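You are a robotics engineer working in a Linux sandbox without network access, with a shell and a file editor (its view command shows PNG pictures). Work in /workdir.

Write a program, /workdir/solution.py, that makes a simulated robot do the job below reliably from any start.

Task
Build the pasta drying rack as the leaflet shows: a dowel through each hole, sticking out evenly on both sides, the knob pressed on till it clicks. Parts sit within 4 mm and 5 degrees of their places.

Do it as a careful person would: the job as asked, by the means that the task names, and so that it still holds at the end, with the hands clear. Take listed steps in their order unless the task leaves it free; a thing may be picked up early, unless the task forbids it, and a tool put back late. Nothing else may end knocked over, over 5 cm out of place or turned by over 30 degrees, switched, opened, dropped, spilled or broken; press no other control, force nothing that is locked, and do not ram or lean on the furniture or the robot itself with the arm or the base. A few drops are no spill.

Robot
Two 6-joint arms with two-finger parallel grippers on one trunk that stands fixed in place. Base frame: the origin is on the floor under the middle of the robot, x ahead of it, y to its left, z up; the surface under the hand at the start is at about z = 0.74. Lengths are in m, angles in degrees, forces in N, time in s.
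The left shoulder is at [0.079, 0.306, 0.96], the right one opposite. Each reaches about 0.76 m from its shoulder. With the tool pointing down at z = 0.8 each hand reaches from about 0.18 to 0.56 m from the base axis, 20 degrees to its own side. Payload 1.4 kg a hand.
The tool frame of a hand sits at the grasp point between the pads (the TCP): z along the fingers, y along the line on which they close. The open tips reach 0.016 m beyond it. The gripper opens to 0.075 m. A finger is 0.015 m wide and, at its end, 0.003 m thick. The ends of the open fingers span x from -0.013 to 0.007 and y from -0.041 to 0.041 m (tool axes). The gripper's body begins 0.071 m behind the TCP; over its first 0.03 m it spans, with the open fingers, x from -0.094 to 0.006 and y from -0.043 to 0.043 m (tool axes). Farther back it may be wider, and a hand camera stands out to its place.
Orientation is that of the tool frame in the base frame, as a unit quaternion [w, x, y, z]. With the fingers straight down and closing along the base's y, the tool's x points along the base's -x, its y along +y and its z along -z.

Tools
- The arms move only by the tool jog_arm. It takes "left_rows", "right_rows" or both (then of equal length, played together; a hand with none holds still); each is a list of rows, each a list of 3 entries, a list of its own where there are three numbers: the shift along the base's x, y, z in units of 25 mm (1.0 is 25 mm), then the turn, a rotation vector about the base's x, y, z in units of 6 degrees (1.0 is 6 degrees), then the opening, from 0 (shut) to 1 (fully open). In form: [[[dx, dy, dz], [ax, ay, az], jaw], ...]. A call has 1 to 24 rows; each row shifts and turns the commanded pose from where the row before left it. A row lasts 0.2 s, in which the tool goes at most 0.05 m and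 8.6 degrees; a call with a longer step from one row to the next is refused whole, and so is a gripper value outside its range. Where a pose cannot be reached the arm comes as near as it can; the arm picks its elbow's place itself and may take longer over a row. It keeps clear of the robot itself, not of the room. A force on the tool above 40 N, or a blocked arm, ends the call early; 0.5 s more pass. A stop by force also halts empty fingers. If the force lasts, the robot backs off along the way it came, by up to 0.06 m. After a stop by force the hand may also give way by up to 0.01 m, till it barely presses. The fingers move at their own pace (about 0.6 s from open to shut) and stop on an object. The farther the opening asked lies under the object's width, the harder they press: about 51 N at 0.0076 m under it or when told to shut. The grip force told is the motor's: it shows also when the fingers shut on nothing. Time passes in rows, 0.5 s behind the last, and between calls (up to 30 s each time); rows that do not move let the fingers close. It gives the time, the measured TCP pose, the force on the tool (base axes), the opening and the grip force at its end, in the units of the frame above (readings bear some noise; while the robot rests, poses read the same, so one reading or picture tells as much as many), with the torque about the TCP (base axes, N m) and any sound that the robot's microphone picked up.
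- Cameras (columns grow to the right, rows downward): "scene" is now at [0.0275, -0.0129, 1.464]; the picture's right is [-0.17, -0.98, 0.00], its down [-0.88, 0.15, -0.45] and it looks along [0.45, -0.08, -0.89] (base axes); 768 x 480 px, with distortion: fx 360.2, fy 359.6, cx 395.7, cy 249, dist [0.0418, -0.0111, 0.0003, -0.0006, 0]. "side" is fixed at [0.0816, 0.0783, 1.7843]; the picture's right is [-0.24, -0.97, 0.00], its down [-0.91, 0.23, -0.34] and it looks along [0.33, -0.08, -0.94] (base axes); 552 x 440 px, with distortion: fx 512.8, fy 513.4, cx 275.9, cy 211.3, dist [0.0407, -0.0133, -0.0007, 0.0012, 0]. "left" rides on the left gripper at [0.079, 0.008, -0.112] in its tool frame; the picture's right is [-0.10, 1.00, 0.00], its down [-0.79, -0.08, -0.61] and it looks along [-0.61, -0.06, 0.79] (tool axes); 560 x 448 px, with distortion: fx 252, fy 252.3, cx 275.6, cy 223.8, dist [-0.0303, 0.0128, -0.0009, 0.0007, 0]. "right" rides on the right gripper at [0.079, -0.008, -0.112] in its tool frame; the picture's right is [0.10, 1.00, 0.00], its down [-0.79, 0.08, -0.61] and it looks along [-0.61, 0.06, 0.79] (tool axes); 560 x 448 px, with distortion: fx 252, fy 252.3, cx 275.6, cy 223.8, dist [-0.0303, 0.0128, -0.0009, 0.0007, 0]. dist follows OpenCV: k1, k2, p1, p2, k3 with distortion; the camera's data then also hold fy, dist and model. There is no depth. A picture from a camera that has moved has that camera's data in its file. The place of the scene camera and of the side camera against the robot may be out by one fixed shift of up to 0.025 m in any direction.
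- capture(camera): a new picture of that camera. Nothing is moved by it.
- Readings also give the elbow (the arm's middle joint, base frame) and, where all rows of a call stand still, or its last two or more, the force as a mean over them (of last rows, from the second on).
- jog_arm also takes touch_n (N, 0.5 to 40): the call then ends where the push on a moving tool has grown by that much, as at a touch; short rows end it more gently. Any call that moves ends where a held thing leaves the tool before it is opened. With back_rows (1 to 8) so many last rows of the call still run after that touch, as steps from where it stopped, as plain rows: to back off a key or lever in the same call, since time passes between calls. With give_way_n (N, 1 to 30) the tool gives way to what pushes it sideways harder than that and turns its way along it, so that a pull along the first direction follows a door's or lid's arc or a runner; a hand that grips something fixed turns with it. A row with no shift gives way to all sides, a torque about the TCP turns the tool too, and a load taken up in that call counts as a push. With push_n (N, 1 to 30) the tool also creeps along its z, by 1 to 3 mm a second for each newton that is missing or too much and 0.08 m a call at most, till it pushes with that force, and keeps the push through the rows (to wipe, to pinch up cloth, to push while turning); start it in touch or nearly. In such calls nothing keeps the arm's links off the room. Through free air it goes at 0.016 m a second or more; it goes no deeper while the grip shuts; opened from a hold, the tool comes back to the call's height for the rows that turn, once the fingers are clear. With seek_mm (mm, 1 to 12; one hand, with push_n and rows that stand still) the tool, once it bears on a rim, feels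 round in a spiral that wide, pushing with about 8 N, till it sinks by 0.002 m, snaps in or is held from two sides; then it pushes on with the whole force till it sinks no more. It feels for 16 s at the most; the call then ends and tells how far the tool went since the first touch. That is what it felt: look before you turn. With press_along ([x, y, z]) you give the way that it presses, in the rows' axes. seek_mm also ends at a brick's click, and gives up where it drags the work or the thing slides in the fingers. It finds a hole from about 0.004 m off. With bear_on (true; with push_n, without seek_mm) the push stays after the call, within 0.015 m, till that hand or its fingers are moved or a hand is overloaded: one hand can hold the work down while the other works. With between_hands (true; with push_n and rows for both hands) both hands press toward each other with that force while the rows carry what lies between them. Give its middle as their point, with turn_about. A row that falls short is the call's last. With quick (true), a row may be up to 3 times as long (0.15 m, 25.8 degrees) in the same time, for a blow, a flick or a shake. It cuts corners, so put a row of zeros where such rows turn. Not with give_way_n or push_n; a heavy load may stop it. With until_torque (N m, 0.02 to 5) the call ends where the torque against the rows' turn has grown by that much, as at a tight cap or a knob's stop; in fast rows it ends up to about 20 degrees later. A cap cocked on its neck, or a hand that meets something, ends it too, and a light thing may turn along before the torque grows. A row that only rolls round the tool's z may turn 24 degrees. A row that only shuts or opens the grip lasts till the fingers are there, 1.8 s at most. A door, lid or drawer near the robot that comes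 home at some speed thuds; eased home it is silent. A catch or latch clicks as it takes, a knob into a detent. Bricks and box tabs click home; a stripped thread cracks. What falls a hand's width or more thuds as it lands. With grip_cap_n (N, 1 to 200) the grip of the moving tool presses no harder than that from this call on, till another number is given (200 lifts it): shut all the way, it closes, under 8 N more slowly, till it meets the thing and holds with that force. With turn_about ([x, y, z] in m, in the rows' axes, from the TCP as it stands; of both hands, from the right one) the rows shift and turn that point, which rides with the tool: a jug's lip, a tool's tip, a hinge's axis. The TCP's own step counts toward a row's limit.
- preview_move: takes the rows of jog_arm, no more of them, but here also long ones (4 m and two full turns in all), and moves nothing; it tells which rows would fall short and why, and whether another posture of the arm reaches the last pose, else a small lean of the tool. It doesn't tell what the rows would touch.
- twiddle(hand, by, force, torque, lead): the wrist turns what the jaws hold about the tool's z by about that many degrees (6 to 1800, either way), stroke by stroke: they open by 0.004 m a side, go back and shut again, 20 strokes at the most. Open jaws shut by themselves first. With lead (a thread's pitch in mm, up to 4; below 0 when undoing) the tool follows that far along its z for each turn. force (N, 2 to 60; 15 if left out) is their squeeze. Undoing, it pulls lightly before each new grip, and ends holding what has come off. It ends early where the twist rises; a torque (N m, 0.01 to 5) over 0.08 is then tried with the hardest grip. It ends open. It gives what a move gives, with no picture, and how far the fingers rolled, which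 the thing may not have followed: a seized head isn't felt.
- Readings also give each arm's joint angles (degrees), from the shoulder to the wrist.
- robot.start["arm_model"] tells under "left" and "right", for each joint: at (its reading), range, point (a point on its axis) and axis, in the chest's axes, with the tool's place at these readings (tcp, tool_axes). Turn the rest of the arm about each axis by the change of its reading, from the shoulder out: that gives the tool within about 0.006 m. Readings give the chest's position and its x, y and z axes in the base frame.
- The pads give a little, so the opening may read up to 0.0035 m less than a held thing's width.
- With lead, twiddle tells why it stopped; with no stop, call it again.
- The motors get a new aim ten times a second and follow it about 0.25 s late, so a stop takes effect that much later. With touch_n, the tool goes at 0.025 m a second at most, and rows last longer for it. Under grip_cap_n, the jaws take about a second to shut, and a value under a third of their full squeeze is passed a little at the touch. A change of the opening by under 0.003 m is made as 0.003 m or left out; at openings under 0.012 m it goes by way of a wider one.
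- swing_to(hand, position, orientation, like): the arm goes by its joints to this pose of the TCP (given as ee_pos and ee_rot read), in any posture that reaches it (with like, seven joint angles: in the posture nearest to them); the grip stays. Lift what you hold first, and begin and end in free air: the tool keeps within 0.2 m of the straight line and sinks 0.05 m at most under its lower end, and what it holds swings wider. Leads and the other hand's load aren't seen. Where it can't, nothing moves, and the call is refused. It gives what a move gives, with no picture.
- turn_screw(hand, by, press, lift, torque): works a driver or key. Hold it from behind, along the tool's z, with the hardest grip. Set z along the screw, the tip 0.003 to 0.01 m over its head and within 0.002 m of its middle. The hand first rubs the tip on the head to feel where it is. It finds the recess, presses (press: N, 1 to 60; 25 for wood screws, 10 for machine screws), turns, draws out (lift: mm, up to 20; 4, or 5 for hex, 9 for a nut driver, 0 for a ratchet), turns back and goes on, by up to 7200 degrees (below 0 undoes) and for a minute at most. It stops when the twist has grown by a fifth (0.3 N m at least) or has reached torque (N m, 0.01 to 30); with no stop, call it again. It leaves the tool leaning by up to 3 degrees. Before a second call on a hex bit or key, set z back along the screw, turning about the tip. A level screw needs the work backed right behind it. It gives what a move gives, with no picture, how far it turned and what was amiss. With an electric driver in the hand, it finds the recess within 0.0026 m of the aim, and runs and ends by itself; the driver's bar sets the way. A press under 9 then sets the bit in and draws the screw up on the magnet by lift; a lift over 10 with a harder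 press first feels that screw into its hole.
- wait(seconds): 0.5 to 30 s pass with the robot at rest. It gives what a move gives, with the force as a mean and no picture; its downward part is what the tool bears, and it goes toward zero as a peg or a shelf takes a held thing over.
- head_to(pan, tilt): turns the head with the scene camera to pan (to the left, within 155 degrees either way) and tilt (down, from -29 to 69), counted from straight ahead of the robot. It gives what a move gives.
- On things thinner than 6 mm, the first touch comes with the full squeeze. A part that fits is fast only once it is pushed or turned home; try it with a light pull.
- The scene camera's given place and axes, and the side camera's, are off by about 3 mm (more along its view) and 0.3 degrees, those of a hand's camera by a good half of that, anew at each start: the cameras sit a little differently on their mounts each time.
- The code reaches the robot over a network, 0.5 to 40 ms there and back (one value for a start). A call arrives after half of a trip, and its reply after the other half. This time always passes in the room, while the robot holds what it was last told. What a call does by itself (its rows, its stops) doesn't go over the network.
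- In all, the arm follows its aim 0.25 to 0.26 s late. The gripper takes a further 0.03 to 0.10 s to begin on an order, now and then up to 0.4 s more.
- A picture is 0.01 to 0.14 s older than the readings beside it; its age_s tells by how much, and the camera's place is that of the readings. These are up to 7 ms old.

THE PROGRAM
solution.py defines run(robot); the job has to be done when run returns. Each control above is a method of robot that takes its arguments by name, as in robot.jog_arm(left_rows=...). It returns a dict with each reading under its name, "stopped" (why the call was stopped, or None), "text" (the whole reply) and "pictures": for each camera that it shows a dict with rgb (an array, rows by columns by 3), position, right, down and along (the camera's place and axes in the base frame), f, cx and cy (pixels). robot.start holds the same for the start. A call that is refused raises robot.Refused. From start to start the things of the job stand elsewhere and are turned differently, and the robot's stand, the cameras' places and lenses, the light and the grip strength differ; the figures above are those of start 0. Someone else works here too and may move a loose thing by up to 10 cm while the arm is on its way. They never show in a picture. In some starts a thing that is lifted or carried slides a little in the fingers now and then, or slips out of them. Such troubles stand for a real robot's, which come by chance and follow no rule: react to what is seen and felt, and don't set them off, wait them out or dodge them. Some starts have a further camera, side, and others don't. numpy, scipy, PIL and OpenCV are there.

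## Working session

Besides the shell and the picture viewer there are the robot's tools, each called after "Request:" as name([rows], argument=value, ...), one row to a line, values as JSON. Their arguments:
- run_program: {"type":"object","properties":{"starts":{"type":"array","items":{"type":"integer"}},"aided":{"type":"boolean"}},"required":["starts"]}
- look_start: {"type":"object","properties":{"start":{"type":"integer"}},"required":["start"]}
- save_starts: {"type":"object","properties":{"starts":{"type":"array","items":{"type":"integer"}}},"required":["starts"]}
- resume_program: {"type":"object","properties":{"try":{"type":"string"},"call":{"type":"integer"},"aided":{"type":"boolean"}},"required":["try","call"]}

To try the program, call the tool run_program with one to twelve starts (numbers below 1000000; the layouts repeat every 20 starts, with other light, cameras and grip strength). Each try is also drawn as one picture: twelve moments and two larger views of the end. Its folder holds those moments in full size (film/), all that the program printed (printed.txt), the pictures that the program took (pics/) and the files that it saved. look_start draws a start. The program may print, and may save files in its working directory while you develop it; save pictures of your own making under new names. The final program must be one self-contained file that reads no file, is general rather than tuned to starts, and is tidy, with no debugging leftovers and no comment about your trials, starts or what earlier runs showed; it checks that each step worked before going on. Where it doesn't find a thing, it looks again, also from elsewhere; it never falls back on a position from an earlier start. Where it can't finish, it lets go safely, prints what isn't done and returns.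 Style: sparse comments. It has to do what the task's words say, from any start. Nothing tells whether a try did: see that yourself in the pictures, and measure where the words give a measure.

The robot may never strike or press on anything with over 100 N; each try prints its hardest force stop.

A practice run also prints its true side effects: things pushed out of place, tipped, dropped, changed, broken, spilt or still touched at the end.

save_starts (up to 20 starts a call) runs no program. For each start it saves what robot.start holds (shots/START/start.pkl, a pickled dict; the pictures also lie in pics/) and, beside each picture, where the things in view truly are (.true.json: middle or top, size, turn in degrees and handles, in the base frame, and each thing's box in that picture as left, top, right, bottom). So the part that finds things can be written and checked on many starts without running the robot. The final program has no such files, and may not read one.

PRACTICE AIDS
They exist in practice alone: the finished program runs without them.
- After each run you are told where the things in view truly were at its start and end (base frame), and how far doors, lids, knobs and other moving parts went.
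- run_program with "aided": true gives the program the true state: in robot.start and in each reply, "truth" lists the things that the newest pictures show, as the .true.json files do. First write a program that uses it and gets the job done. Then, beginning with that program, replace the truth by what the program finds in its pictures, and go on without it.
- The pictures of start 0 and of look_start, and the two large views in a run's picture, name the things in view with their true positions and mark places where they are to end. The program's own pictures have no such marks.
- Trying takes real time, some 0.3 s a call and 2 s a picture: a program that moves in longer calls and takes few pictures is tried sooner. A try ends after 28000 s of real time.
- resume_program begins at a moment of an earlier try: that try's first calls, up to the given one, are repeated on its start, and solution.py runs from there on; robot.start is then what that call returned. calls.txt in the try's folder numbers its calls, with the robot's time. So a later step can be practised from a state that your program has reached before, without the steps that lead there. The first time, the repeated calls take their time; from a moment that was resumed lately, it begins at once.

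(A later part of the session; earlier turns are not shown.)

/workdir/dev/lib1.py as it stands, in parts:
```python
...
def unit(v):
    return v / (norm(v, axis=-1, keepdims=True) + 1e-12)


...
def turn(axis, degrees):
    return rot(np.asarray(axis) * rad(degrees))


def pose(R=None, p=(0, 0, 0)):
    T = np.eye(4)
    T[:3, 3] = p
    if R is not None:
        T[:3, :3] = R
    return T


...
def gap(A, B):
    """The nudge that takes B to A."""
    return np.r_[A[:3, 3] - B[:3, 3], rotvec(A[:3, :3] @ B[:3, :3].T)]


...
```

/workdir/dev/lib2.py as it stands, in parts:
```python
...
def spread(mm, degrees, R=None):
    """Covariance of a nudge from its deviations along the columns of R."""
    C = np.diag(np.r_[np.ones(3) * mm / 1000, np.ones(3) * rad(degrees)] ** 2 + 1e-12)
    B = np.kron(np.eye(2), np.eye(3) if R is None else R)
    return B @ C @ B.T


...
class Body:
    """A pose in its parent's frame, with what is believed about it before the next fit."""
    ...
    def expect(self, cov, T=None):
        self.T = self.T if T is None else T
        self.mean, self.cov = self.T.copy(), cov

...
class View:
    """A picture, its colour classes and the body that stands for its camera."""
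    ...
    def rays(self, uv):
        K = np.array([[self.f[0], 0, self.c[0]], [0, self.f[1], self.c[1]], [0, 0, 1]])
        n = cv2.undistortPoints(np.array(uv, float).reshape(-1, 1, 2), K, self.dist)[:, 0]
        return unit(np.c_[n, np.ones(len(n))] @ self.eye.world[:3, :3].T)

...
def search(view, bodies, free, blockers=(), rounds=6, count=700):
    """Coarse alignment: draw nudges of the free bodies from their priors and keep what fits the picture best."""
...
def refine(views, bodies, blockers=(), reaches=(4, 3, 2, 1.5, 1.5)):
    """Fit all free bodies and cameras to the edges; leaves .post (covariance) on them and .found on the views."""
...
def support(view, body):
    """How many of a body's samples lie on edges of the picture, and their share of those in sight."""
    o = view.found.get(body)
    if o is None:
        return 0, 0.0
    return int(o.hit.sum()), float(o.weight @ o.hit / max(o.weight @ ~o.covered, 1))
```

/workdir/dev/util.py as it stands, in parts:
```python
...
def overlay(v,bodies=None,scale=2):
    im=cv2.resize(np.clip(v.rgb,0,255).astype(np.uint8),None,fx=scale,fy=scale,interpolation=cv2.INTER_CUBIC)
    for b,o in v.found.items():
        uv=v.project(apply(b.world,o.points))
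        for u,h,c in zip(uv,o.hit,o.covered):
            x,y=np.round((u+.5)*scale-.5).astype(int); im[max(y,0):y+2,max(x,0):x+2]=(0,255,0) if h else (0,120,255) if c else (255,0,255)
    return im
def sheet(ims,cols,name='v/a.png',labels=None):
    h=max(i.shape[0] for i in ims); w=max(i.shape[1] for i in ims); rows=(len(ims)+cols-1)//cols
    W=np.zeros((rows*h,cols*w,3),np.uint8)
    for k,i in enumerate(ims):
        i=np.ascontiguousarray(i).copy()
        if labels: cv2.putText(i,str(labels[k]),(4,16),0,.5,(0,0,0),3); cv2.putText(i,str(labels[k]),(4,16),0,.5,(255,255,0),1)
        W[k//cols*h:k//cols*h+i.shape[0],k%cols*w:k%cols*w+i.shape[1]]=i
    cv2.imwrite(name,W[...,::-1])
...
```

View /workdir/v/a.png

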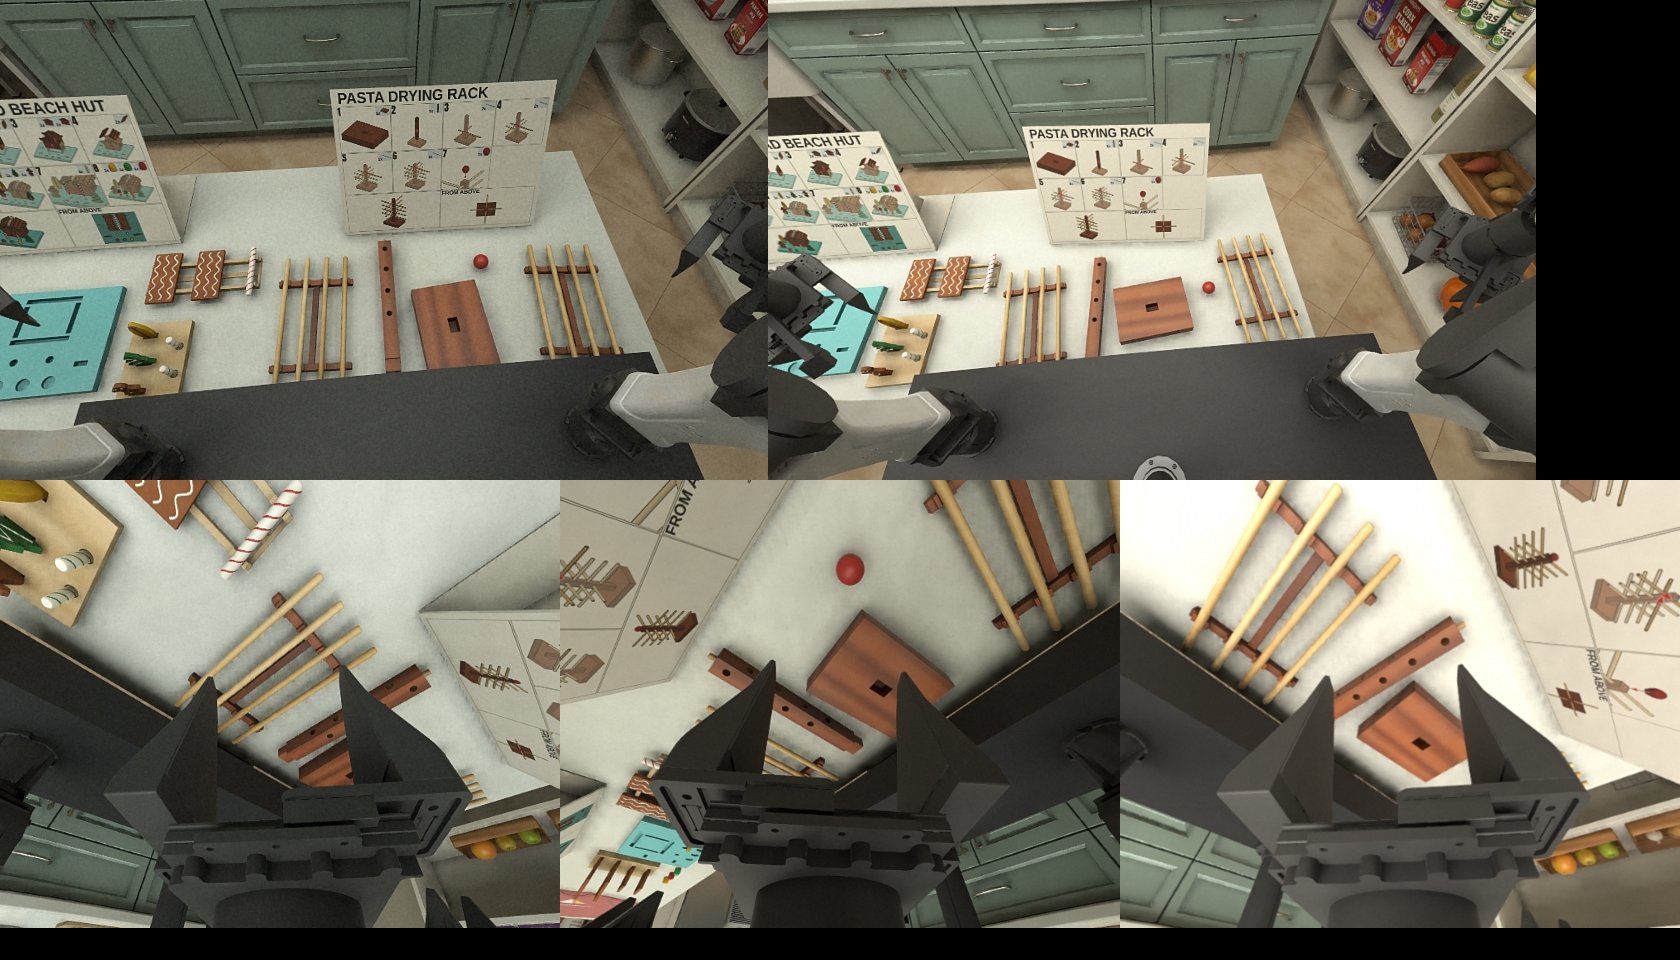

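```bash
cd /workdir; cat > dev/an5.py <<'E'
for f in('lib1','lib2','util'): exec(open(f'dev/{f}.py').read())
L=pickle.load(open('runs/007_start2/log.pkl','rb'))
foot=Body(pose(turn(Z,-175),[.26,-.149,.74]),None,shape=FOOT)
R=turn(Z,-1)@np.array([[0,0,1],[0,-1,0],[1,0,0.]]); post=Body(pose(R,np.array([.327,-.03,.754])-R@[0,0,.141]),None,shape=POST)
dw=[Body(pose(turn(Z,a),[x,y,.757]),None,shape=DOWEL) for x,y,a in[(.297,.177,-2),(.295,.137,-2),(.293,.097,-2),(.292,.058,-2),(.287,-.33,-5),(.284,-.37,-5),(.281,-.41,-5),(.278,-.449,-5)]]
B=[foot,post]+dw; V=[]
for k in (0,3,4):
    v=View(L[k]['pic']); v.eye.expect(spread(12,.4) if k==0 else spread(6,2)); search(v,B,[v.eye]); refine([v],B); print(d6(gap(v.eye.T,v.told)),[np.round(support(v,b),2).tolist() for b in B[:4]]); V.append(v)
def yz(v,a,b):  # line along y through two pixels: gives a ray in the xz plane
    r=v.rays([a,b]); n=unit(np.cross(*r)); return v.eye.T[[0,2],3],n
def hit(v,uv,z): r=v.rays(uv); e=v.eye.T[:3,3]; return e+r*((z-e[2])/r[:,2:])
s=V[0]
print('plate corners',[hit(s,[(80,403),(652,352)],z).round(3).tolist() for z in(.87,.893)])
print('leaf bottom',hit(s,[(345,236),(533,225)],.74),'top',hit(s,[(330,90),(557,80)],1.005))
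print('ginger leaf',hit(s,[(182,243)],.74),hit(s,[(128,96)],1.005),'table',hit(s,[(572,151),(650,350)],.74))
for v,e in ((V[1],[[(10,118),(170,228)],[(10,183),(110,243)]]),(V[2],[[(400,212),(550,103)],[(470,222),(550,163)]])):
    for a,b in e:
        r=v.rays([a,b]); c=v.eye.T[:3,3]; print([ (x,(c[2]+r[:,2]*(x-c[0])/r[:,0]).round(3).tolist()) for x in(.15,.16,.17)])
sheet([overlay(v,scale=1) for v in V],3)
E
python3 dev/an5.py
```

```text
[-15.48  -8.92   8.5   -0.23  -0.56  -0.12] [[76.0, 0.89], [172.0, 0.85], [96.0, 0.89], [71.0, 0.66]]
[ 6.49 -0.76  1.83 -0.17  2.39 -3.68] [[48.0, 0.67], [236.0, 0.95], [92.0, 0.77], [79.0, 0.82]]
[ 6.21  1.58  1.57 -1.15  2.23  0.62] [[135.0, 0.88], [275.0, 0.9], [0.0, 0.0], [5.0, 0.17]]
plate corners [[[0.159, 0.422, 0.87], [0.157, -0.427, 0.87]], [[0.154, 0.406, 0.893], [0.152, -0.411, 0.893]]]
leaf bottom [[ 0.495  0.053  0.74 ]
 [ 0.488 -0.372  0.74 ]] top [[ 0.643  0.048  1.005]
 [ 0.634 -0.373  1.005]]
ginger leaf [[0.507 0.406 0.74 ]] [[0.651 0.403 1.005]] table [[ 0.703 -0.53   0.74 ]
 [ 0.191 -0.513  0.74 ]]
[(0.15, [0.757, 0.769]), (0.16, [0.767, 0.779]), (0.17, [0.777, 0.789])]
[(0.15, [0.838, 0.845]), (0.16, [0.846, 0.852]), (0.17, [0.853, 0.859])]
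[(0.15, [0.755, 0.753]), (0.16, [0.766, 0.763]), (0.17, [0.776, 0.773])]
[(0.15, [0.836, 0.825]), (0.16, [0.844, 0.833]), (0.17, [0.851, 0.841])]
```

View /workdir/v/a.png

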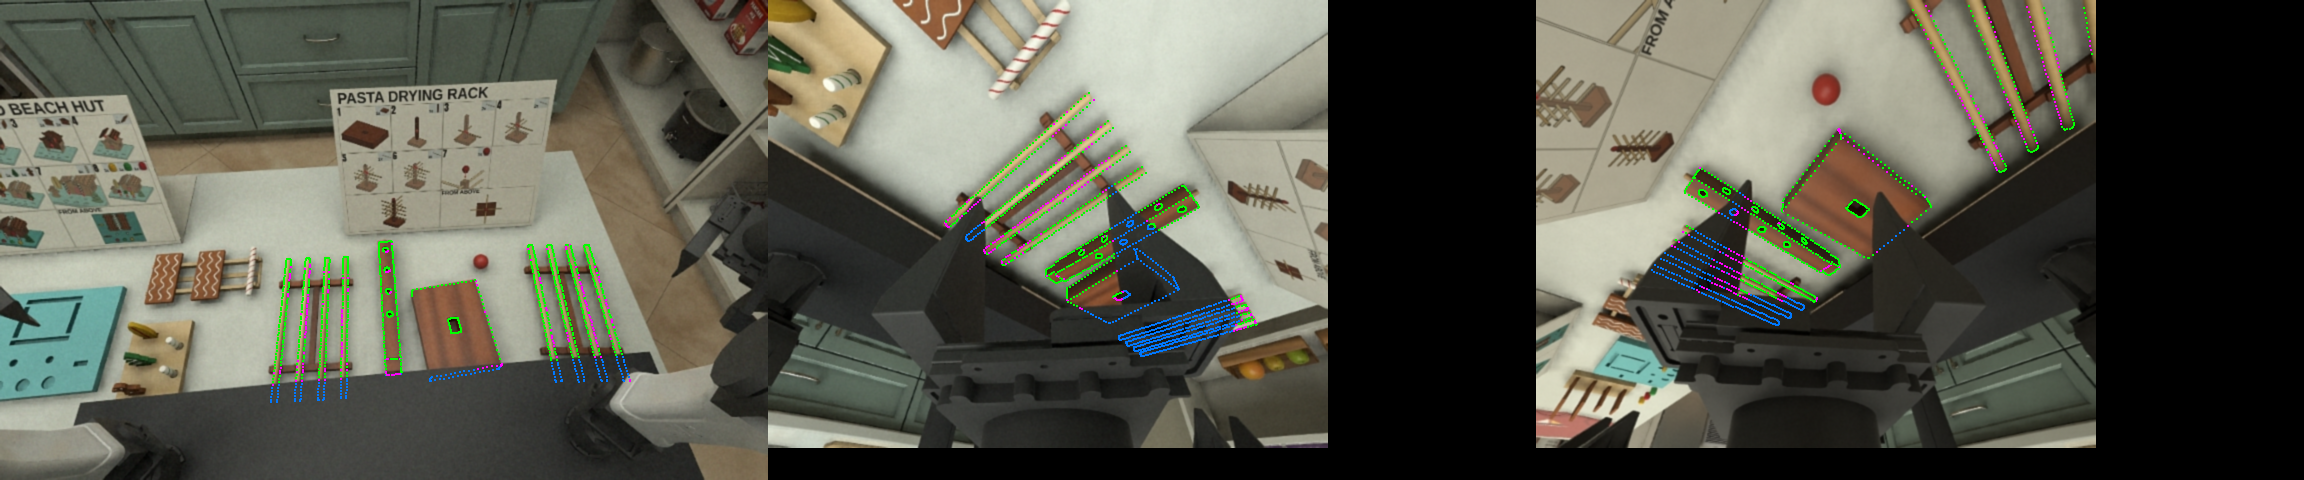

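```bash
cd /workdir; ls; cat dev/lib1.py
```

```text
dev
pics
runs
shots
solution.py
start0
v
import numpy as np
import cv2
from scipy.spatial.transform import Rotation

X, Y, Z = np.eye(3)
DOWN = np.diag([-1.0, 1.0, -1.0])
rad, deg, norm = np.radians, np.degrees, np.linalg.norm


def unit(v):
    return v / (norm(v, axis=-1, keepdims=True) + 1e-12)


def skew(v):
    return np.array([[0, -v[2], v[1]], [v[2], 0, -v[0]], [-v[1], v[0], 0]])


def rot(w):
    return cv2.Rodrigues(np.asarray(w, float))[0]


def rotvec(R):
    return Rotation.from_matrix(R).as_rotvec()


def turn(axis, degrees):
    return rot(np.asarray(axis) * rad(degrees))


def pose(R=None, p=(0, 0, 0)):
    T = np.eye(4)
    T[:3, 3] = p
    if R is not None:
        T[:3, :3] = R
    return T


def inv(T):
    return pose(T[:3, :3].T, -T[:3, :3].T @ T[:3, 3])


def apply(T, P):
    return np.asarray(P) @ T[:3, :3].T + T[:3, 3]


def frame(x, y, z, p):
    u, _, vt = np.linalg.svd(np.c_[x, y, z])
    return pose(u @ vt, p)


def nudge(T, d):
    """T shifted by d[:3] and turned about its own origin by d[3:], both in the parent's axes."""
    return pose(rot(d[3:]) @ T[:3, :3], T[:3, 3] + d[:3])


def gap(A, B):
    """The nudge that takes B to A."""
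    return np.r_[A[:3, 3] - B[:3, 3], rotvec(A[:3, :3] @ B[:3, :3].T)]


def wrap(a):
    return (a + np.pi) % (2 * np.pi) - np.pi


class Chain:
    """Kinematics of one arm; its joints are numbered 0 to 5."""

    def __init__(self, model, chest):
        j = [0, 1, 3, 4, 5, 6]
        self.q0, self.limits = rad(model['at'])[j], rad(model['range'])[j]
        self.points = np.array(model['point'])[j] + chest
        self.axes = unit(np.array(model['axis'])[j])
        self.tool = frame(*model['tool_axes'], np.array(model['tcp']) + chest)
        self.base, self.sign = self.points[0], np.sign(self.axes[0, 2])
        T, P, A = self.forward(rad([0, 0, 90, 0, 90, 0]))
        self.shoulder = P[1] - self.base
        self.upper, self.fore = norm((P[2] - P[1])[::2]), norm((P[3] - P[2])[::2])
        self.crook = np.arctan2(*(P[3] - P[2])[::-2])
        self.link = P[4, 0] - P[3, 0]
        self.wrist = apply(inv(T), P[3] + self.link * X)

    def forward(self, q):
        T, P, A = np.eye(4), [], []
        for p, a, d in zip(self.points, self.axes, q - self.q0):
            P.append(apply(T, p))
            A.append(T[:3, :3] @ a)
            R = rot(a * d)
            T = T @ pose(R, p - R @ p)
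        return T @ self.tool, np.array(P), np.array(A)

    def jacobian(self, q):
        T, P, A = self.forward(q)
        return np.c_[np.cross(A, T[:3, 3] - P), A].T

    def inverse(self, T):
        """The joint angles for a tool pose, and how far (degrees) they stay inside their range."""
        w = apply(T, self.wrist) - self.base
        yaw = np.arctan2(w[1], w[0])
        R = rot(-yaw * Z) @ T[:3, :3]
        pitch, lean = np.arctan2(-R[2, 2], R[0, 2]), np.arcsin(np.clip(R[1, 2], -1, 1))
        rest = (rot(pitch * Y) @ rot(lean * Z)).T @ R
        r = np.hypot(w[0], w[1]) - self.link * np.cos(pitch) - self.shoulder[0]
        h = w[2] + self.link * np.sin(pitch) - self.shoulder[2]
        c = (r * r + h * h - self.upper ** 2 - self.fore ** 2) / (2 * self.upper * self.fore)
        bend = np.arccos(np.clip(c, -1, 1))
        q1 = np.arctan2(r, h) - np.arctan2(self.fore * np.sin(bend), self.upper + self.fore * np.cos(bend))
        q2 = bend + self.crook
        q = np.array([self.sign * yaw, q1, q2, wrap(pitch - q1 - q2 + np.pi / 2),
                      np.pi / 2 - self.sign * lean, self.sign * np.arctan2(rest[1, 0], -rest[2, 0])])
        margin = deg(np.minimum(q - self.limits[:, 0], self.limits[:, 1] - q).min())
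        return q, min(margin, (0.97 - c) * 200)
```

```bash
cd /workdir; cat dev/lib2.py; cat dev/util.py; cat dev/exp3.py
```

```text
# ---------------------------------------------------------------- parts and their edges

TABLE = 0.74
FOOT_HALF, FOOT_HEIGHT, MORTISE_HALF = (0.085, 0.065), 0.03, (0.0145, 0.0095)
POST_HALF, TENON, TENON_HALF, POST_TOP, PIN, PIN_RADIUS = 0.014, 0.022, 0.009, 0.272, 0.010, 0.004
HOLES, HOLE_RADIUS = 0.084 + 0.024 * np.arange(8), 0.0054
DOWEL_HALF, DOWEL_RADIUS, KNOB_RADIUS = 0.14, 0.005, 0.016
WOOD, PALE, RED = 0, 1, 2


def edge_rows(P, T, N1, N2, colour, depth, weight):
    """One row per sample: point, tangent, the normals of both faces, colour, breadth of the faces, weight."""
    n = len(P)
    return np.hstack([np.broadcast_to(v, (n, 3)) for v in (P, T, N1, N2)] + [np.tile([colour, depth, weight], (n, 1))])


def line(a, b, N1, N2, colour, depth, step, weight=1.0):
    a, b = np.asarray(a, float), np.asarray(b, float)
    n = max(3, int(norm(b - a) / step))
    s = np.linspace(0.002, norm(b - a) - 0.002, n)[:, None]
    return edge_rows(a + unit(b - a) * s, unit(b - a), N1, N2, colour, depth, weight)


def ring(centre, normal, radius, colour, depth, inward=False, n=16):
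    u = unit(np.cross(normal, X if abs(normal[0]) < 0.8 else Y))
    a = np.arange(n)[:, None] * 2 * np.pi / n
    out = np.cos(a) * u + np.sin(a) * np.cross(normal, u)
    return edge_rows(centre + radius * out, np.cross(normal, out), normal, -out if inward else out, colour, depth, 1.0)


def box_edges(lo, hi, step):
    rows, size = [], hi - lo
    for k in range(3):
        i, j = (k + 1) % 3, (k + 2) % 3
        for si in (-1, 1):
            for sj in (-1, 1):
                a = np.where(si * np.eye(3)[i] + sj * np.eye(3)[j] > 0, hi, lo)
                rows.append(line(a, a + size[k] * np.eye(3)[k], si * np.eye(3)[i], sj * np.eye(3)[j],
                                 WOOD, min(size[i], size[j]), step if size[k] > 0.05 else 0.004))
    return np.vstack(rows)


class Shape:
    """Fixed edges plus boxes (lo, hi), rods (a, b, radius) and balls (centre, radius)."""

    def __init__(self, rims=(), cuts=(), boxes=(), rods=(), balls=()):
        self.rims, self.cuts, self.boxes, self.rods, self.balls = list(rims), list(cuts), boxes, rods, balls

    def edges(self, eye, focal):
        """The samples that face the eye; columns 6 to 8 then point away from the material."""
        out = []
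        for rows, cut in [(r, False) for r in self.rims] + [(r, True) for r in self.cuts]:
            v = eye - rows[:, :3]
            c1, c2 = (unit(v) * rows[:, 6:9]).sum(1), (unit(v) * rows[:, 9:12]).sum(1)
            rows, scale = rows.copy(), rows[:, 13] * focal / norm(v, axis=1)
            if cut:
                seen = c1 * scale > 2.0
                rows[:, 6:9] = rows[:, 9:12]
            else:
                front, back = np.maximum(c1, c2) * scale, np.minimum(c1, c2) * scale
                seen = (front > 2.0) & ((back < 0.3) | (back > 3.0) & (rows[:, 12] == WOOD))
                rows[:, 14] *= np.where(back > 3.0, 0.6, np.where(np.minimum(abs(c1), abs(c2)) * scale < 3.5, 0.5, 1))
                rows[:, 6:9] += rows[:, 9:12]
            out.append(rows[seen])
        for a, b, radius in self.rods:
            side = unit(np.cross(b - a, eye - a))
            off = np.cross(unit(b - a), np.cross(eye - a, unit(b - a)))
            k = min(radius / norm(off), 0.9)
            for s in (-1, 1):
                n = s * side * np.sqrt(1 - k * k) + k * unit(off)
                out.append(line(a + radius * n, b + radius * n, n, n, PALE, 2 * radius, 0.005))
        for centre, radius in self.balls:
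            k = radius / norm(eye - centre)
            rows = ring(centre + k * k * (eye - centre), unit(eye - centre), radius * np.sqrt(1 - k * k), RED, radius, n=48)
            rows[:, 6:9] = rows[:, 9:12]
            out.append(rows)
        return np.vstack(out)

    def hides(self, eye, P, margin):
        d, hidden = P - eye, np.zeros(len(P), bool)
        for lo, hi in self.boxes:
            t = (np.array([lo - margin, hi + margin])[:, None] - eye) / np.where(abs(d) < 1e-9, 1e-9, d)
            enter, leave = t.min(0).max(1), t.max(0).min(1)
            hidden |= (enter < leave) & (enter < 1) & (leave > 0)
        for a, b, radius in list(self.rods) + [(c, c + 1e-6 * X, r) for c, r in self.balls]:
            e, w = b - a, eye - a
            dd, de = (d * d).sum(1), d @ e
            s = np.clip((dd * (w @ e) - de * (d @ w)) / (dd * (e @ e) - de * de + 1e-18), 0, 1)
            t = np.clip((s * de - d @ w) / dd, 0, 1)
            hidden |= norm(w + t[:, None] * d - s[:, None] * e, axis=1) < radius + margin
        return hidden


def hole_axis(k):
    return Y if k % 2 == 0 else X


def make_shapes():
    lo, hi = np.array([-FOOT_HALF[0], -FOOT_HALF[1], 0]), np.array([*FOOT_HALF, FOOT_HEIGHT])
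    rim = box_edges(lo, hi, 0.008)
    rim[rim[:, 2] < 0.001, 14] = 0.4
    a, b, top = MORTISE_HALF[0] * X, MORTISE_HALF[1] * Y, FOOT_HEIGHT * Z
    cuts = [line(top + s * u - v, top + s * u + v, Z, -s * unit(u), WOOD, 0.018, 0.0025)
            for u, v in ((a, b), (b, a)) for s in (-1, 1)]
    foot = Shape([rim], [np.vstack(cuts)], [(lo, hi)])
    body = np.array([-POST_HALF, -POST_HALF, TENON]), np.array([POST_HALF, POST_HALF, POST_TOP])
    tenon = np.array([-TENON_HALF, -POST_HALF, 0]), np.array([TENON_HALF, POST_HALF, TENON])
    rim, low = box_edges(*body, 0.005), box_edges(*tenon, 0.004)
    rim = rim[(rim[:, 2] > TENON + 0.001) | (abs(rim[:, 0]) > POST_HALF - 0.001)]
    cuts = [ring(z * Z + s * POST_HALF * hole_axis(k), s * hole_axis(k), HOLE_RADIUS, WOOD, 0.009, True)
            for k, z in enumerate(HOLES) for s in (-1, 1)]
    post = Shape([rim, low[low[:, 2] < TENON - 0.001]], [np.vstack(cuts)], [body, tenon])
    ends = [ring(s * DOWEL_HALF * X, s * X, DOWEL_RADIUS - 0.0003, PALE, 0.03) for s in (-1, 1)]
    dowel = Shape(ends, rods=[(-DOWEL_HALF * X, DOWEL_HALF * X, DOWEL_RADIUS)])
    return foot, post, dowel, Shape(balls=[(np.zeros(3), KNOB_RADIUS)])


FOOT, POST, DOWEL, KNOB = make_shapes()


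# ---------------------------------------------------------------- fitting poses to pictures

def spread(mm, degrees, R=None):
    """Covariance of a nudge from its deviations along the columns of R."""
    C = np.diag(np.r_[np.ones(3) * mm / 1000, np.ones(3) * rad(degrees)] ** 2 + 1e-12)
    B = np.kron(np.eye(2), np.eye(3) if R is None else R)
    return B @ C @ B.T


def ramp(v, lo, hi):
    return np.clip((v - lo) / (hi - lo), 0, 1)


class Body:
    """A pose in its parent's frame, with what is believed about it before the next fit."""

    def __init__(self, T, cov=None, parent=None, shape=None):
        self.T, self.parent, self.shape = T, parent, shape
        self.expect(cov)

    def expect(self, cov, T=None):
        self.T = self.T if T is None else T
        self.mean, self.cov = self.T.copy(), cov

    @property
    def world(self):
        return self.T if self.parent is None else self.parent.world @ self.T

    def attach(self, parent):
        T, self.parent = self.world, parent
        self.expect(None, T if parent is None else inv(parent.world) @ T)

    def lineage(self):
        return [self] + (self.parent.lineage() if self.parent else [])


class View:
    """A picture, its colour classes and the body that stands for its camera."""

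    def __init__(self, pic):
        self.told = frame(pic['right'], pic['down'], pic['along'], pic['position'])
        self.eye = Body(self.told)
        self.f, self.c = np.array([pic['f'], pic.get('fy', pic['f'])]), np.array([pic['cx'], pic['cy']])
        self.dist = np.array(pic.get('dist', np.zeros(5)), float)
        self.rgb = cv2.GaussianBlur(np.asarray(pic['rgb'], np.float32)[..., :3], (0, 0), 0.7)
        self.size = np.array(self.rgb.shape[1::-1])
        log = np.log(self.rgb + 4)
        a, b = log[..., 0] - log[..., 1], log[..., 1] - log[..., 2]
        warm, top = a - 0.45 * b, self.rgb.max(2)
        red = ramp(a - 1.2 * b, 0.22, 0.38)
        wood = ramp(warm, 0.07, 0.14) * (1 - ramp(a - 1.2 * b, 0.3, 0.45))
        pale = ramp(b, 0.11, 0.2) * (1 - ramp(warm, 0.07, 0.14)) * ramp(top, 45, 70) * ramp(a, -0.04, -0.01)
        dark = (1 - ramp(top, 95, 120)) * (1 - ramp(a + b, 0.22, 0.32))
        self.log, self.kinds = log, np.dstack([wood, pale, red, dark]).astype(np.float32)
        self.bias, self.found = 0.0, {}

    def project(self, P):
        C = apply(inv(self.eye.world), P)
        z = np.maximum(C[..., 2], 1e-3)
        x, y = C[..., 0] / z, C[..., 1] / z
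        k1, k2, p1, p2, k3 = self.dist
        r2 = np.minimum(x * x + y * y, 2.5)
        s = 1 + r2 * (k1 + r2 * (k2 + r2 * k3))
        return np.stack([x * s + 2 * p1 * x * y + p2 * (r2 + 2 * x * x),
                         y * s + p1 * (r2 + 2 * y * y) + 2 * p2 * x * y], -1) * self.f + self.c

    def rays(self, uv):
        K = np.array([[self.f[0], 0, self.c[0]], [0, self.f[1], self.c[1]], [0, 0, 1]])
        n = cv2.undistortPoints(np.array(uv, float).reshape(-1, 1, 2), K, self.dist)[:, 0]
        return unit(np.c_[n, np.ones(len(n))] @ self.eye.world[:3, :3].T)

    def within(self, uv, border=0):
        return ((uv >= border) & (uv <= self.size - 1 - border)).all(-1)

    @staticmethod
    def sample(image, uv, mode=cv2.INTER_LINEAR):
        uv = uv.astype(np.float32)
        return cv2.remap(image, uv[..., 0], uv[..., 1], mode, borderMode=cv2.BORDER_REPLICATE)


class Outline:
    """The edge samples of one body that a view should show."""

    def __init__(self, view, body, others, border=4):
        self.view, self.body = view, body
        eye, T = view.eye.world[:3, 3], body.world
        rows = body.shape.edges(apply(inv(T), eye), view.f[0])
        P = apply(T, rows[:, :3])
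        keep = view.within(view.project(P), border) & ((P - eye) @ view.eye.world[:3, 2] > 0.03) & (P[:, 2] > TABLE - 0.02)
        rows, P = rows[keep], P[keep]
        keep = np.ones(len(P), bool)
        for other in others:
            back = inv(other.world)
            margin = -0.0012 if other is body else 0.0008 + 1.2 * norm(other.world[:3, 3] - eye) / view.f[0]
            keep &= ~other.shape.hides(apply(back, eye), apply(back, P), margin)
        rows, P = rows[keep], P[keep]
        self.points, self.colour, self.weight = rows[:, :3], rows[:, 12].astype(int), rows[:, 14]
        self.uv = view.project(P)
        along = unit(view.project(P + 1e-4 * rows[:, 3:6] @ T[:3, :3].T) - self.uv)
        out = view.project(P + 1e-4 * rows[:, 6:9] @ T[:3, :3].T) - self.uv
        n = along[:, ::-1] * [1, -1]
        self.normal = n * np.where((n * out).sum(1) < 0, -1, 1)[:, None]
        self.depth = rows[:, 13] * view.f[0] / norm(P - eye, axis=1)

    def derive(self, free):
        """Pixels of the samples, and their derivatives by the nudges of the free bodies."""
        P = apply(self.body.world, self.points)
        uv = self.view.project(P)
        D = np.stack([self.view.project(P + 1e-5 * e) - uv for e in (X, Y, Z)], -1) / 1e-5
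        J = np.zeros((len(P), 2, 6 * len(free)))
        for k, b in enumerate(free):
            sign = (b in self.body.lineage()) - (b in self.view.eye.lineage())
            if sign:
                R = b.parent.world[:3, :3] if b.parent else np.eye(3)
                J[..., 6 * k:6 * k + 3] = sign * D @ R
                J[..., 6 * k + 3:6 * k + 6] = sign * np.cross((P - b.world[:3, 3])[:, None], D) @ R
        return uv, J

    def measure(self, reach):
        """Seek each sample's edge along its normal."""
        view, rows = self.view, np.arange(len(self.uv))
        s = np.arange(-reach - 3, reach + 3.01, 0.5)
        at = self.uv[:, None] + self.normal[:, None] * s[:, None]
        rgb, kinds = view.sample(view.rgb, at, cv2.INTER_CUBIC), view.sample(view.kinds, at)
        light = 255 * (np.maximum(rgb, 0) / 255) ** GAMMA
        slope = norm(light[:, 5:-3] - light[:, 3:-5], axis=2)
        step = norm(np.log(np.maximum(rgb[:, 6:-2], 0) + 12) - np.log(np.maximum(rgb[:, 2:-6], 0) + 12), axis=2)
        own = kinds[rows, :, self.colour]
        inside = np.maximum(own[:, :-8], own[:, 1:-7])
        s = s[4:-4]
        peak = np.zeros(slope.shape, bool)
        peak[:, 1:-1] = (slope[:, 1:-1] >= slope[:, :-2]) & (slope[:, 1:-1] > slope[:, 2:])
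        k = np.argmax(peak * np.sqrt(np.minimum(step, 0.6)) * inside * np.exp(-0.5 * (s / reach) ** 2), 1)
        k = np.clip(k, 1, len(s) - 2)
        a, b, c = (slope[rows, k + d] for d in (-1, 0, 1))
        offset = s[k] + 0.25 * np.clip((a - c) / (a - 2 * b + c - 1e-9), -2, 2)
        self.seen = self.uv + self.normal * offset[:, None]
        self.good = peak[rows, k] & (inside[rows, k] > 0.4) & (step[rows, k] > 0.07)
        self.trust = self.weight * self.good * ramp(step[rows, k], 0.03, 0.2)
        self.polarity = np.clip((rgb[rows, k + 8] - rgb[rows, k]).mean(1) / 100, -1, 1)
        self.covered = kinds[:, len(s) // 2, 3] > 0.5
        self.covered &= ~self.good


GAMMA = 1.5


def movable(views, bodies):
    free = []
    for b in [v.eye for v in views] + list(bodies):
        free += [n for n in b.lineage() if n.cov is not None and n not in free]
    return free


def search(view, bodies, free, blockers=(), rounds=6, count=700):
    """Coarse alignment: draw nudges of the free bodies from their priors and keep what fits the picture best."""
    rng = np.random.default_rng(0)
    n = 6 * len(free)
    L = np.zeros((n, n))
    for k, b in enumerate(free):
        L[6 * k:6 * k + 6, 6 * k:6 * k + 6] = np.linalg.cholesky(b.cov)
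    outlines = [o for o in (Outline(view, b, list(bodies) + list(blockers), -15) for b in bodies) if len(o.uv)]
    if not outlines or not free:
        return
    pick = rng.permutation(sum(len(o.uv) for o in outlines))[:260]
    uv, J = (np.concatenate(v)[pick] for v in zip(*(o.derive(free) for o in outlines)))
    normal, colour, depth, weight = (np.concatenate([getattr(o, k) for o in outlines])[pick]
                                     for k in ('normal', 'colour', 'depth', 'weight'))
    J = J @ L
    _, size, V = np.linalg.svd(np.einsum('ij,ijk->ik', normal, J) / np.sqrt(len(uv)), full_matrices=False)
    V, size = V[size > 0.15], size[size > 0.15]
    if not len(size) or size[0] < 1.0:
        return
    J = (J @ V.T).astype(np.float32)
    seeds, width = np.zeros((1, len(size))), np.full(len(size), 1.3)
    for tolerance in np.geomspace(np.clip(size[0] * 0.7, 2.0, 8.0), 1.5, rounds):
        z = np.vstack([seeds, seeds[rng.integers(len(seeds), size=count)] + rng.normal(size=(count, len(size))) * width])
        at = uv + np.einsum('ijk,nk->nij', J, z.astype(np.float32))
        inner = at - normal * np.minimum(tolerance, depth / 2)[:, None]
        outer = at + normal * np.minimum(tolerance, np.maximum(depth / 2, 2.5))[:, None]
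        kinds = view.sample(view.kinds, inner)
        contrast = norm(view.sample(view.log, inner) - view.sample(view.log, outer), axis=2)
        match = np.take_along_axis(kinds, colour[None, :, None], 2)[..., 0] * ramp(contrast, 0.05, 0.4)
        match = np.where(view.within(at), np.maximum(match, 0.35 * kinds[..., 3]), 0.35)
        score = match @ weight / weight.sum() - 0.004 * (z * z).sum(1)
        seeds = z[np.argsort(-score)[:12]]
        width = np.minimum(width, np.maximum(0.8 * tolerance / size, 0.05))
    d = L @ V.T @ seeds[0]
    for k, b in enumerate(free):
        b.T = nudge(b.T, d[6 * k:6 * k + 6])


def refine(views, bodies, blockers=(), reaches=(4, 3, 2, 1.5, 1.5)):
    """Fit all free bodies and cameras to the edges; leaves .post (covariance) on them and .found on the views."""
    free = movable(views, bodies)
    n = 6 * len(free)
    for reach in reaches:
        outlines = [Outline(v, b, list(bodies) + list(blockers)) for v in views for b in bodies]
        outlines = [o for o in outlines if len(o.uv) > 3]
        for o in outlines:
            o.measure(reach)
        for v in views:
            v.found = {}
        for _ in range(3):
            H, g = np.zeros((n + len(views),) * 2), np.zeros(n + len(views))
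            for k, b in enumerate(free):
                info = np.linalg.inv(b.cov)
                H[6 * k:6 * k + 6, 6 * k:6 * k + 6] = info
                g[6 * k:6 * k + 6] = info @ gap(b.mean, b.T)
            for k, v in enumerate(views):
                H[n + k, n + k], g[n + k] = 1 / 0.15 ** 2, -v.bias / 0.15 ** 2
            for o in outlines:
                uv, J = o.derive(free)
                A = np.c_[np.einsum('ij,ijk->ik', o.normal, J), np.zeros((len(uv), len(views)))]
                A[:, n + views.index(o.view)] = -o.polarity
                miss = ((o.seen - uv) * o.normal).sum(1) + o.polarity * o.view.bias
                w = (o.trust / 0.45) ** 2 / (1 + (miss / (0.28 * reach)) ** 2) ** 1.5
                H += A.T @ (A * w[:, None])
                g += A.T @ (w * miss)
                o.hit = o.good & (abs(miss) < 0.8)
                o.view.found[o.body] = o
            d = np.linalg.solve(H, g)
            for k, b in enumerate(free):
                b.T = nudge(b.T, d[6 * k:6 * k + 6])
            for k, v in enumerate(views):
                v.bias += d[n + k]
    C = np.linalg.inv(H)
    for k, b in enumerate(free):
        b.post = C[6 * k:6 * k + 6, 6 * k:6 * k + 6]
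    return free, C[:n, :n]


def support(view, body):
    """How many of a body's samples lie on edges of the picture, and their share of those in sight."""
    o = view.found.get(body)
    if o is None:
        return 0, 0.0
    return int(o.hit.sum()), float(o.weight @ o.hit / max(o.weight @ ~o.covered, 1))
import pickle, glob, json, time, sys
np.set_printoptions(precision=3,suppress=True,linewidth=170)
def overlay(v,bodies=None,scale=2):
    im=cv2.resize(np.clip(v.rgb,0,255).astype(np.uint8),None,fx=scale,fy=scale,interpolation=cv2.INTER_CUBIC)
    for b,o in v.found.items():
        uv=v.project(apply(b.world,o.points))
        for u,h,c in zip(uv,o.hit,o.covered):
            x,y=np.round((u+.5)*scale-.5).astype(int); im[max(y,0):y+2,max(x,0):x+2]=(0,255,0) if h else (0,120,255) if c else (255,0,255)
    return im
def sheet(ims,cols,name='v/a.png',labels=None):
    h=max(i.shape[0] for i in ims); w=max(i.shape[1] for i in ims); rows=(len(ims)+cols-1)//cols
    W=np.zeros((rows*h,cols*w,3),np.uint8)
    for k,i in enumerate(ims):
        i=np.ascontiguousarray(i).copy()
        if labels: cv2.putText(i,str(labels[k]),(4,16),0,.5,(0,0,0),3); cv2.putText(i,str(labels[k]),(4,16),0,.5,(255,255,0),1)
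        W[k//cols*h:k//cols*h+i.shape[0],k%cols*w:k%cols*w+i.shape[1]]=i
    cv2.imwrite(name,W[...,::-1])
def d6(d): return np.r_[d[:3]*1e3,deg(d[3:])].round(2)

import pickle
def read_pose(r,h):
    q=r[h+'_ee_rot']; return pose(Rotation.from_quat([*q[1:],q[0]]).as_matrix(), r[h+'_ee_pos'])
def run(robot):
    s=robot.start; LOG=[]; st={'r':s}
    K={h:Chain(s['arm_model'][h],s['chest position']) for h in('left','right')}
    def jog(h,ds,**kw):
        st['r']=robot.jog_arm(**{h+'_rows':[[list(d[:3]/.025),list(deg(d[3:])/6),1.0] for d in ds]},**kw); return st['r']
    def go(h,q1):
        A=read_pose(st['r'],h); q0=K[h].inverse(A)[0]
        for n in range(1,80):
            Ts=[A]+[K[h].forward(q0+(q1-q0)*k/n)[0] for k in range(1,n+1)]; ds=[gap(b,a) for a,b in zip(Ts,Ts[1:])]
            if max(norm(d[:3]) for d in ds)<.035 and max(norm(d[3:]) for d in ds)<rad(8): break
        ds+=[np.zeros(6)]*3
        while ds: r=jog(h,ds[:24]); ds=ds[24:]
        return r
    def shot(h,tag,**kw):
        c=robot.capture(camera=h); r={k:v for k,v in st['r'].items() if k not in('pictures','truth')}; LOG.append(dict(tag=tag,h=h,pic=c['pictures'][h],r=r,truth=c.get('truth'),**kw))
    for h in K: go(h,rad([-50,-10,115,60,90,0]))
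    robot.head_to(pan=-5,tilt=60); st['r']=robot.wait(seconds=.5)
    shot('scene','scene')
    for h in K: go(h,rad([15,-10,115,55,90,0])); shot(h,'a')
    for h in K: go(h,rad([25,15,95,70,90,-100])); shot(h,'b'); go(h,rad([0,15,95,70,90,-10]))
    pickle.dump(LOG,open('log.pkl','wb'))
```

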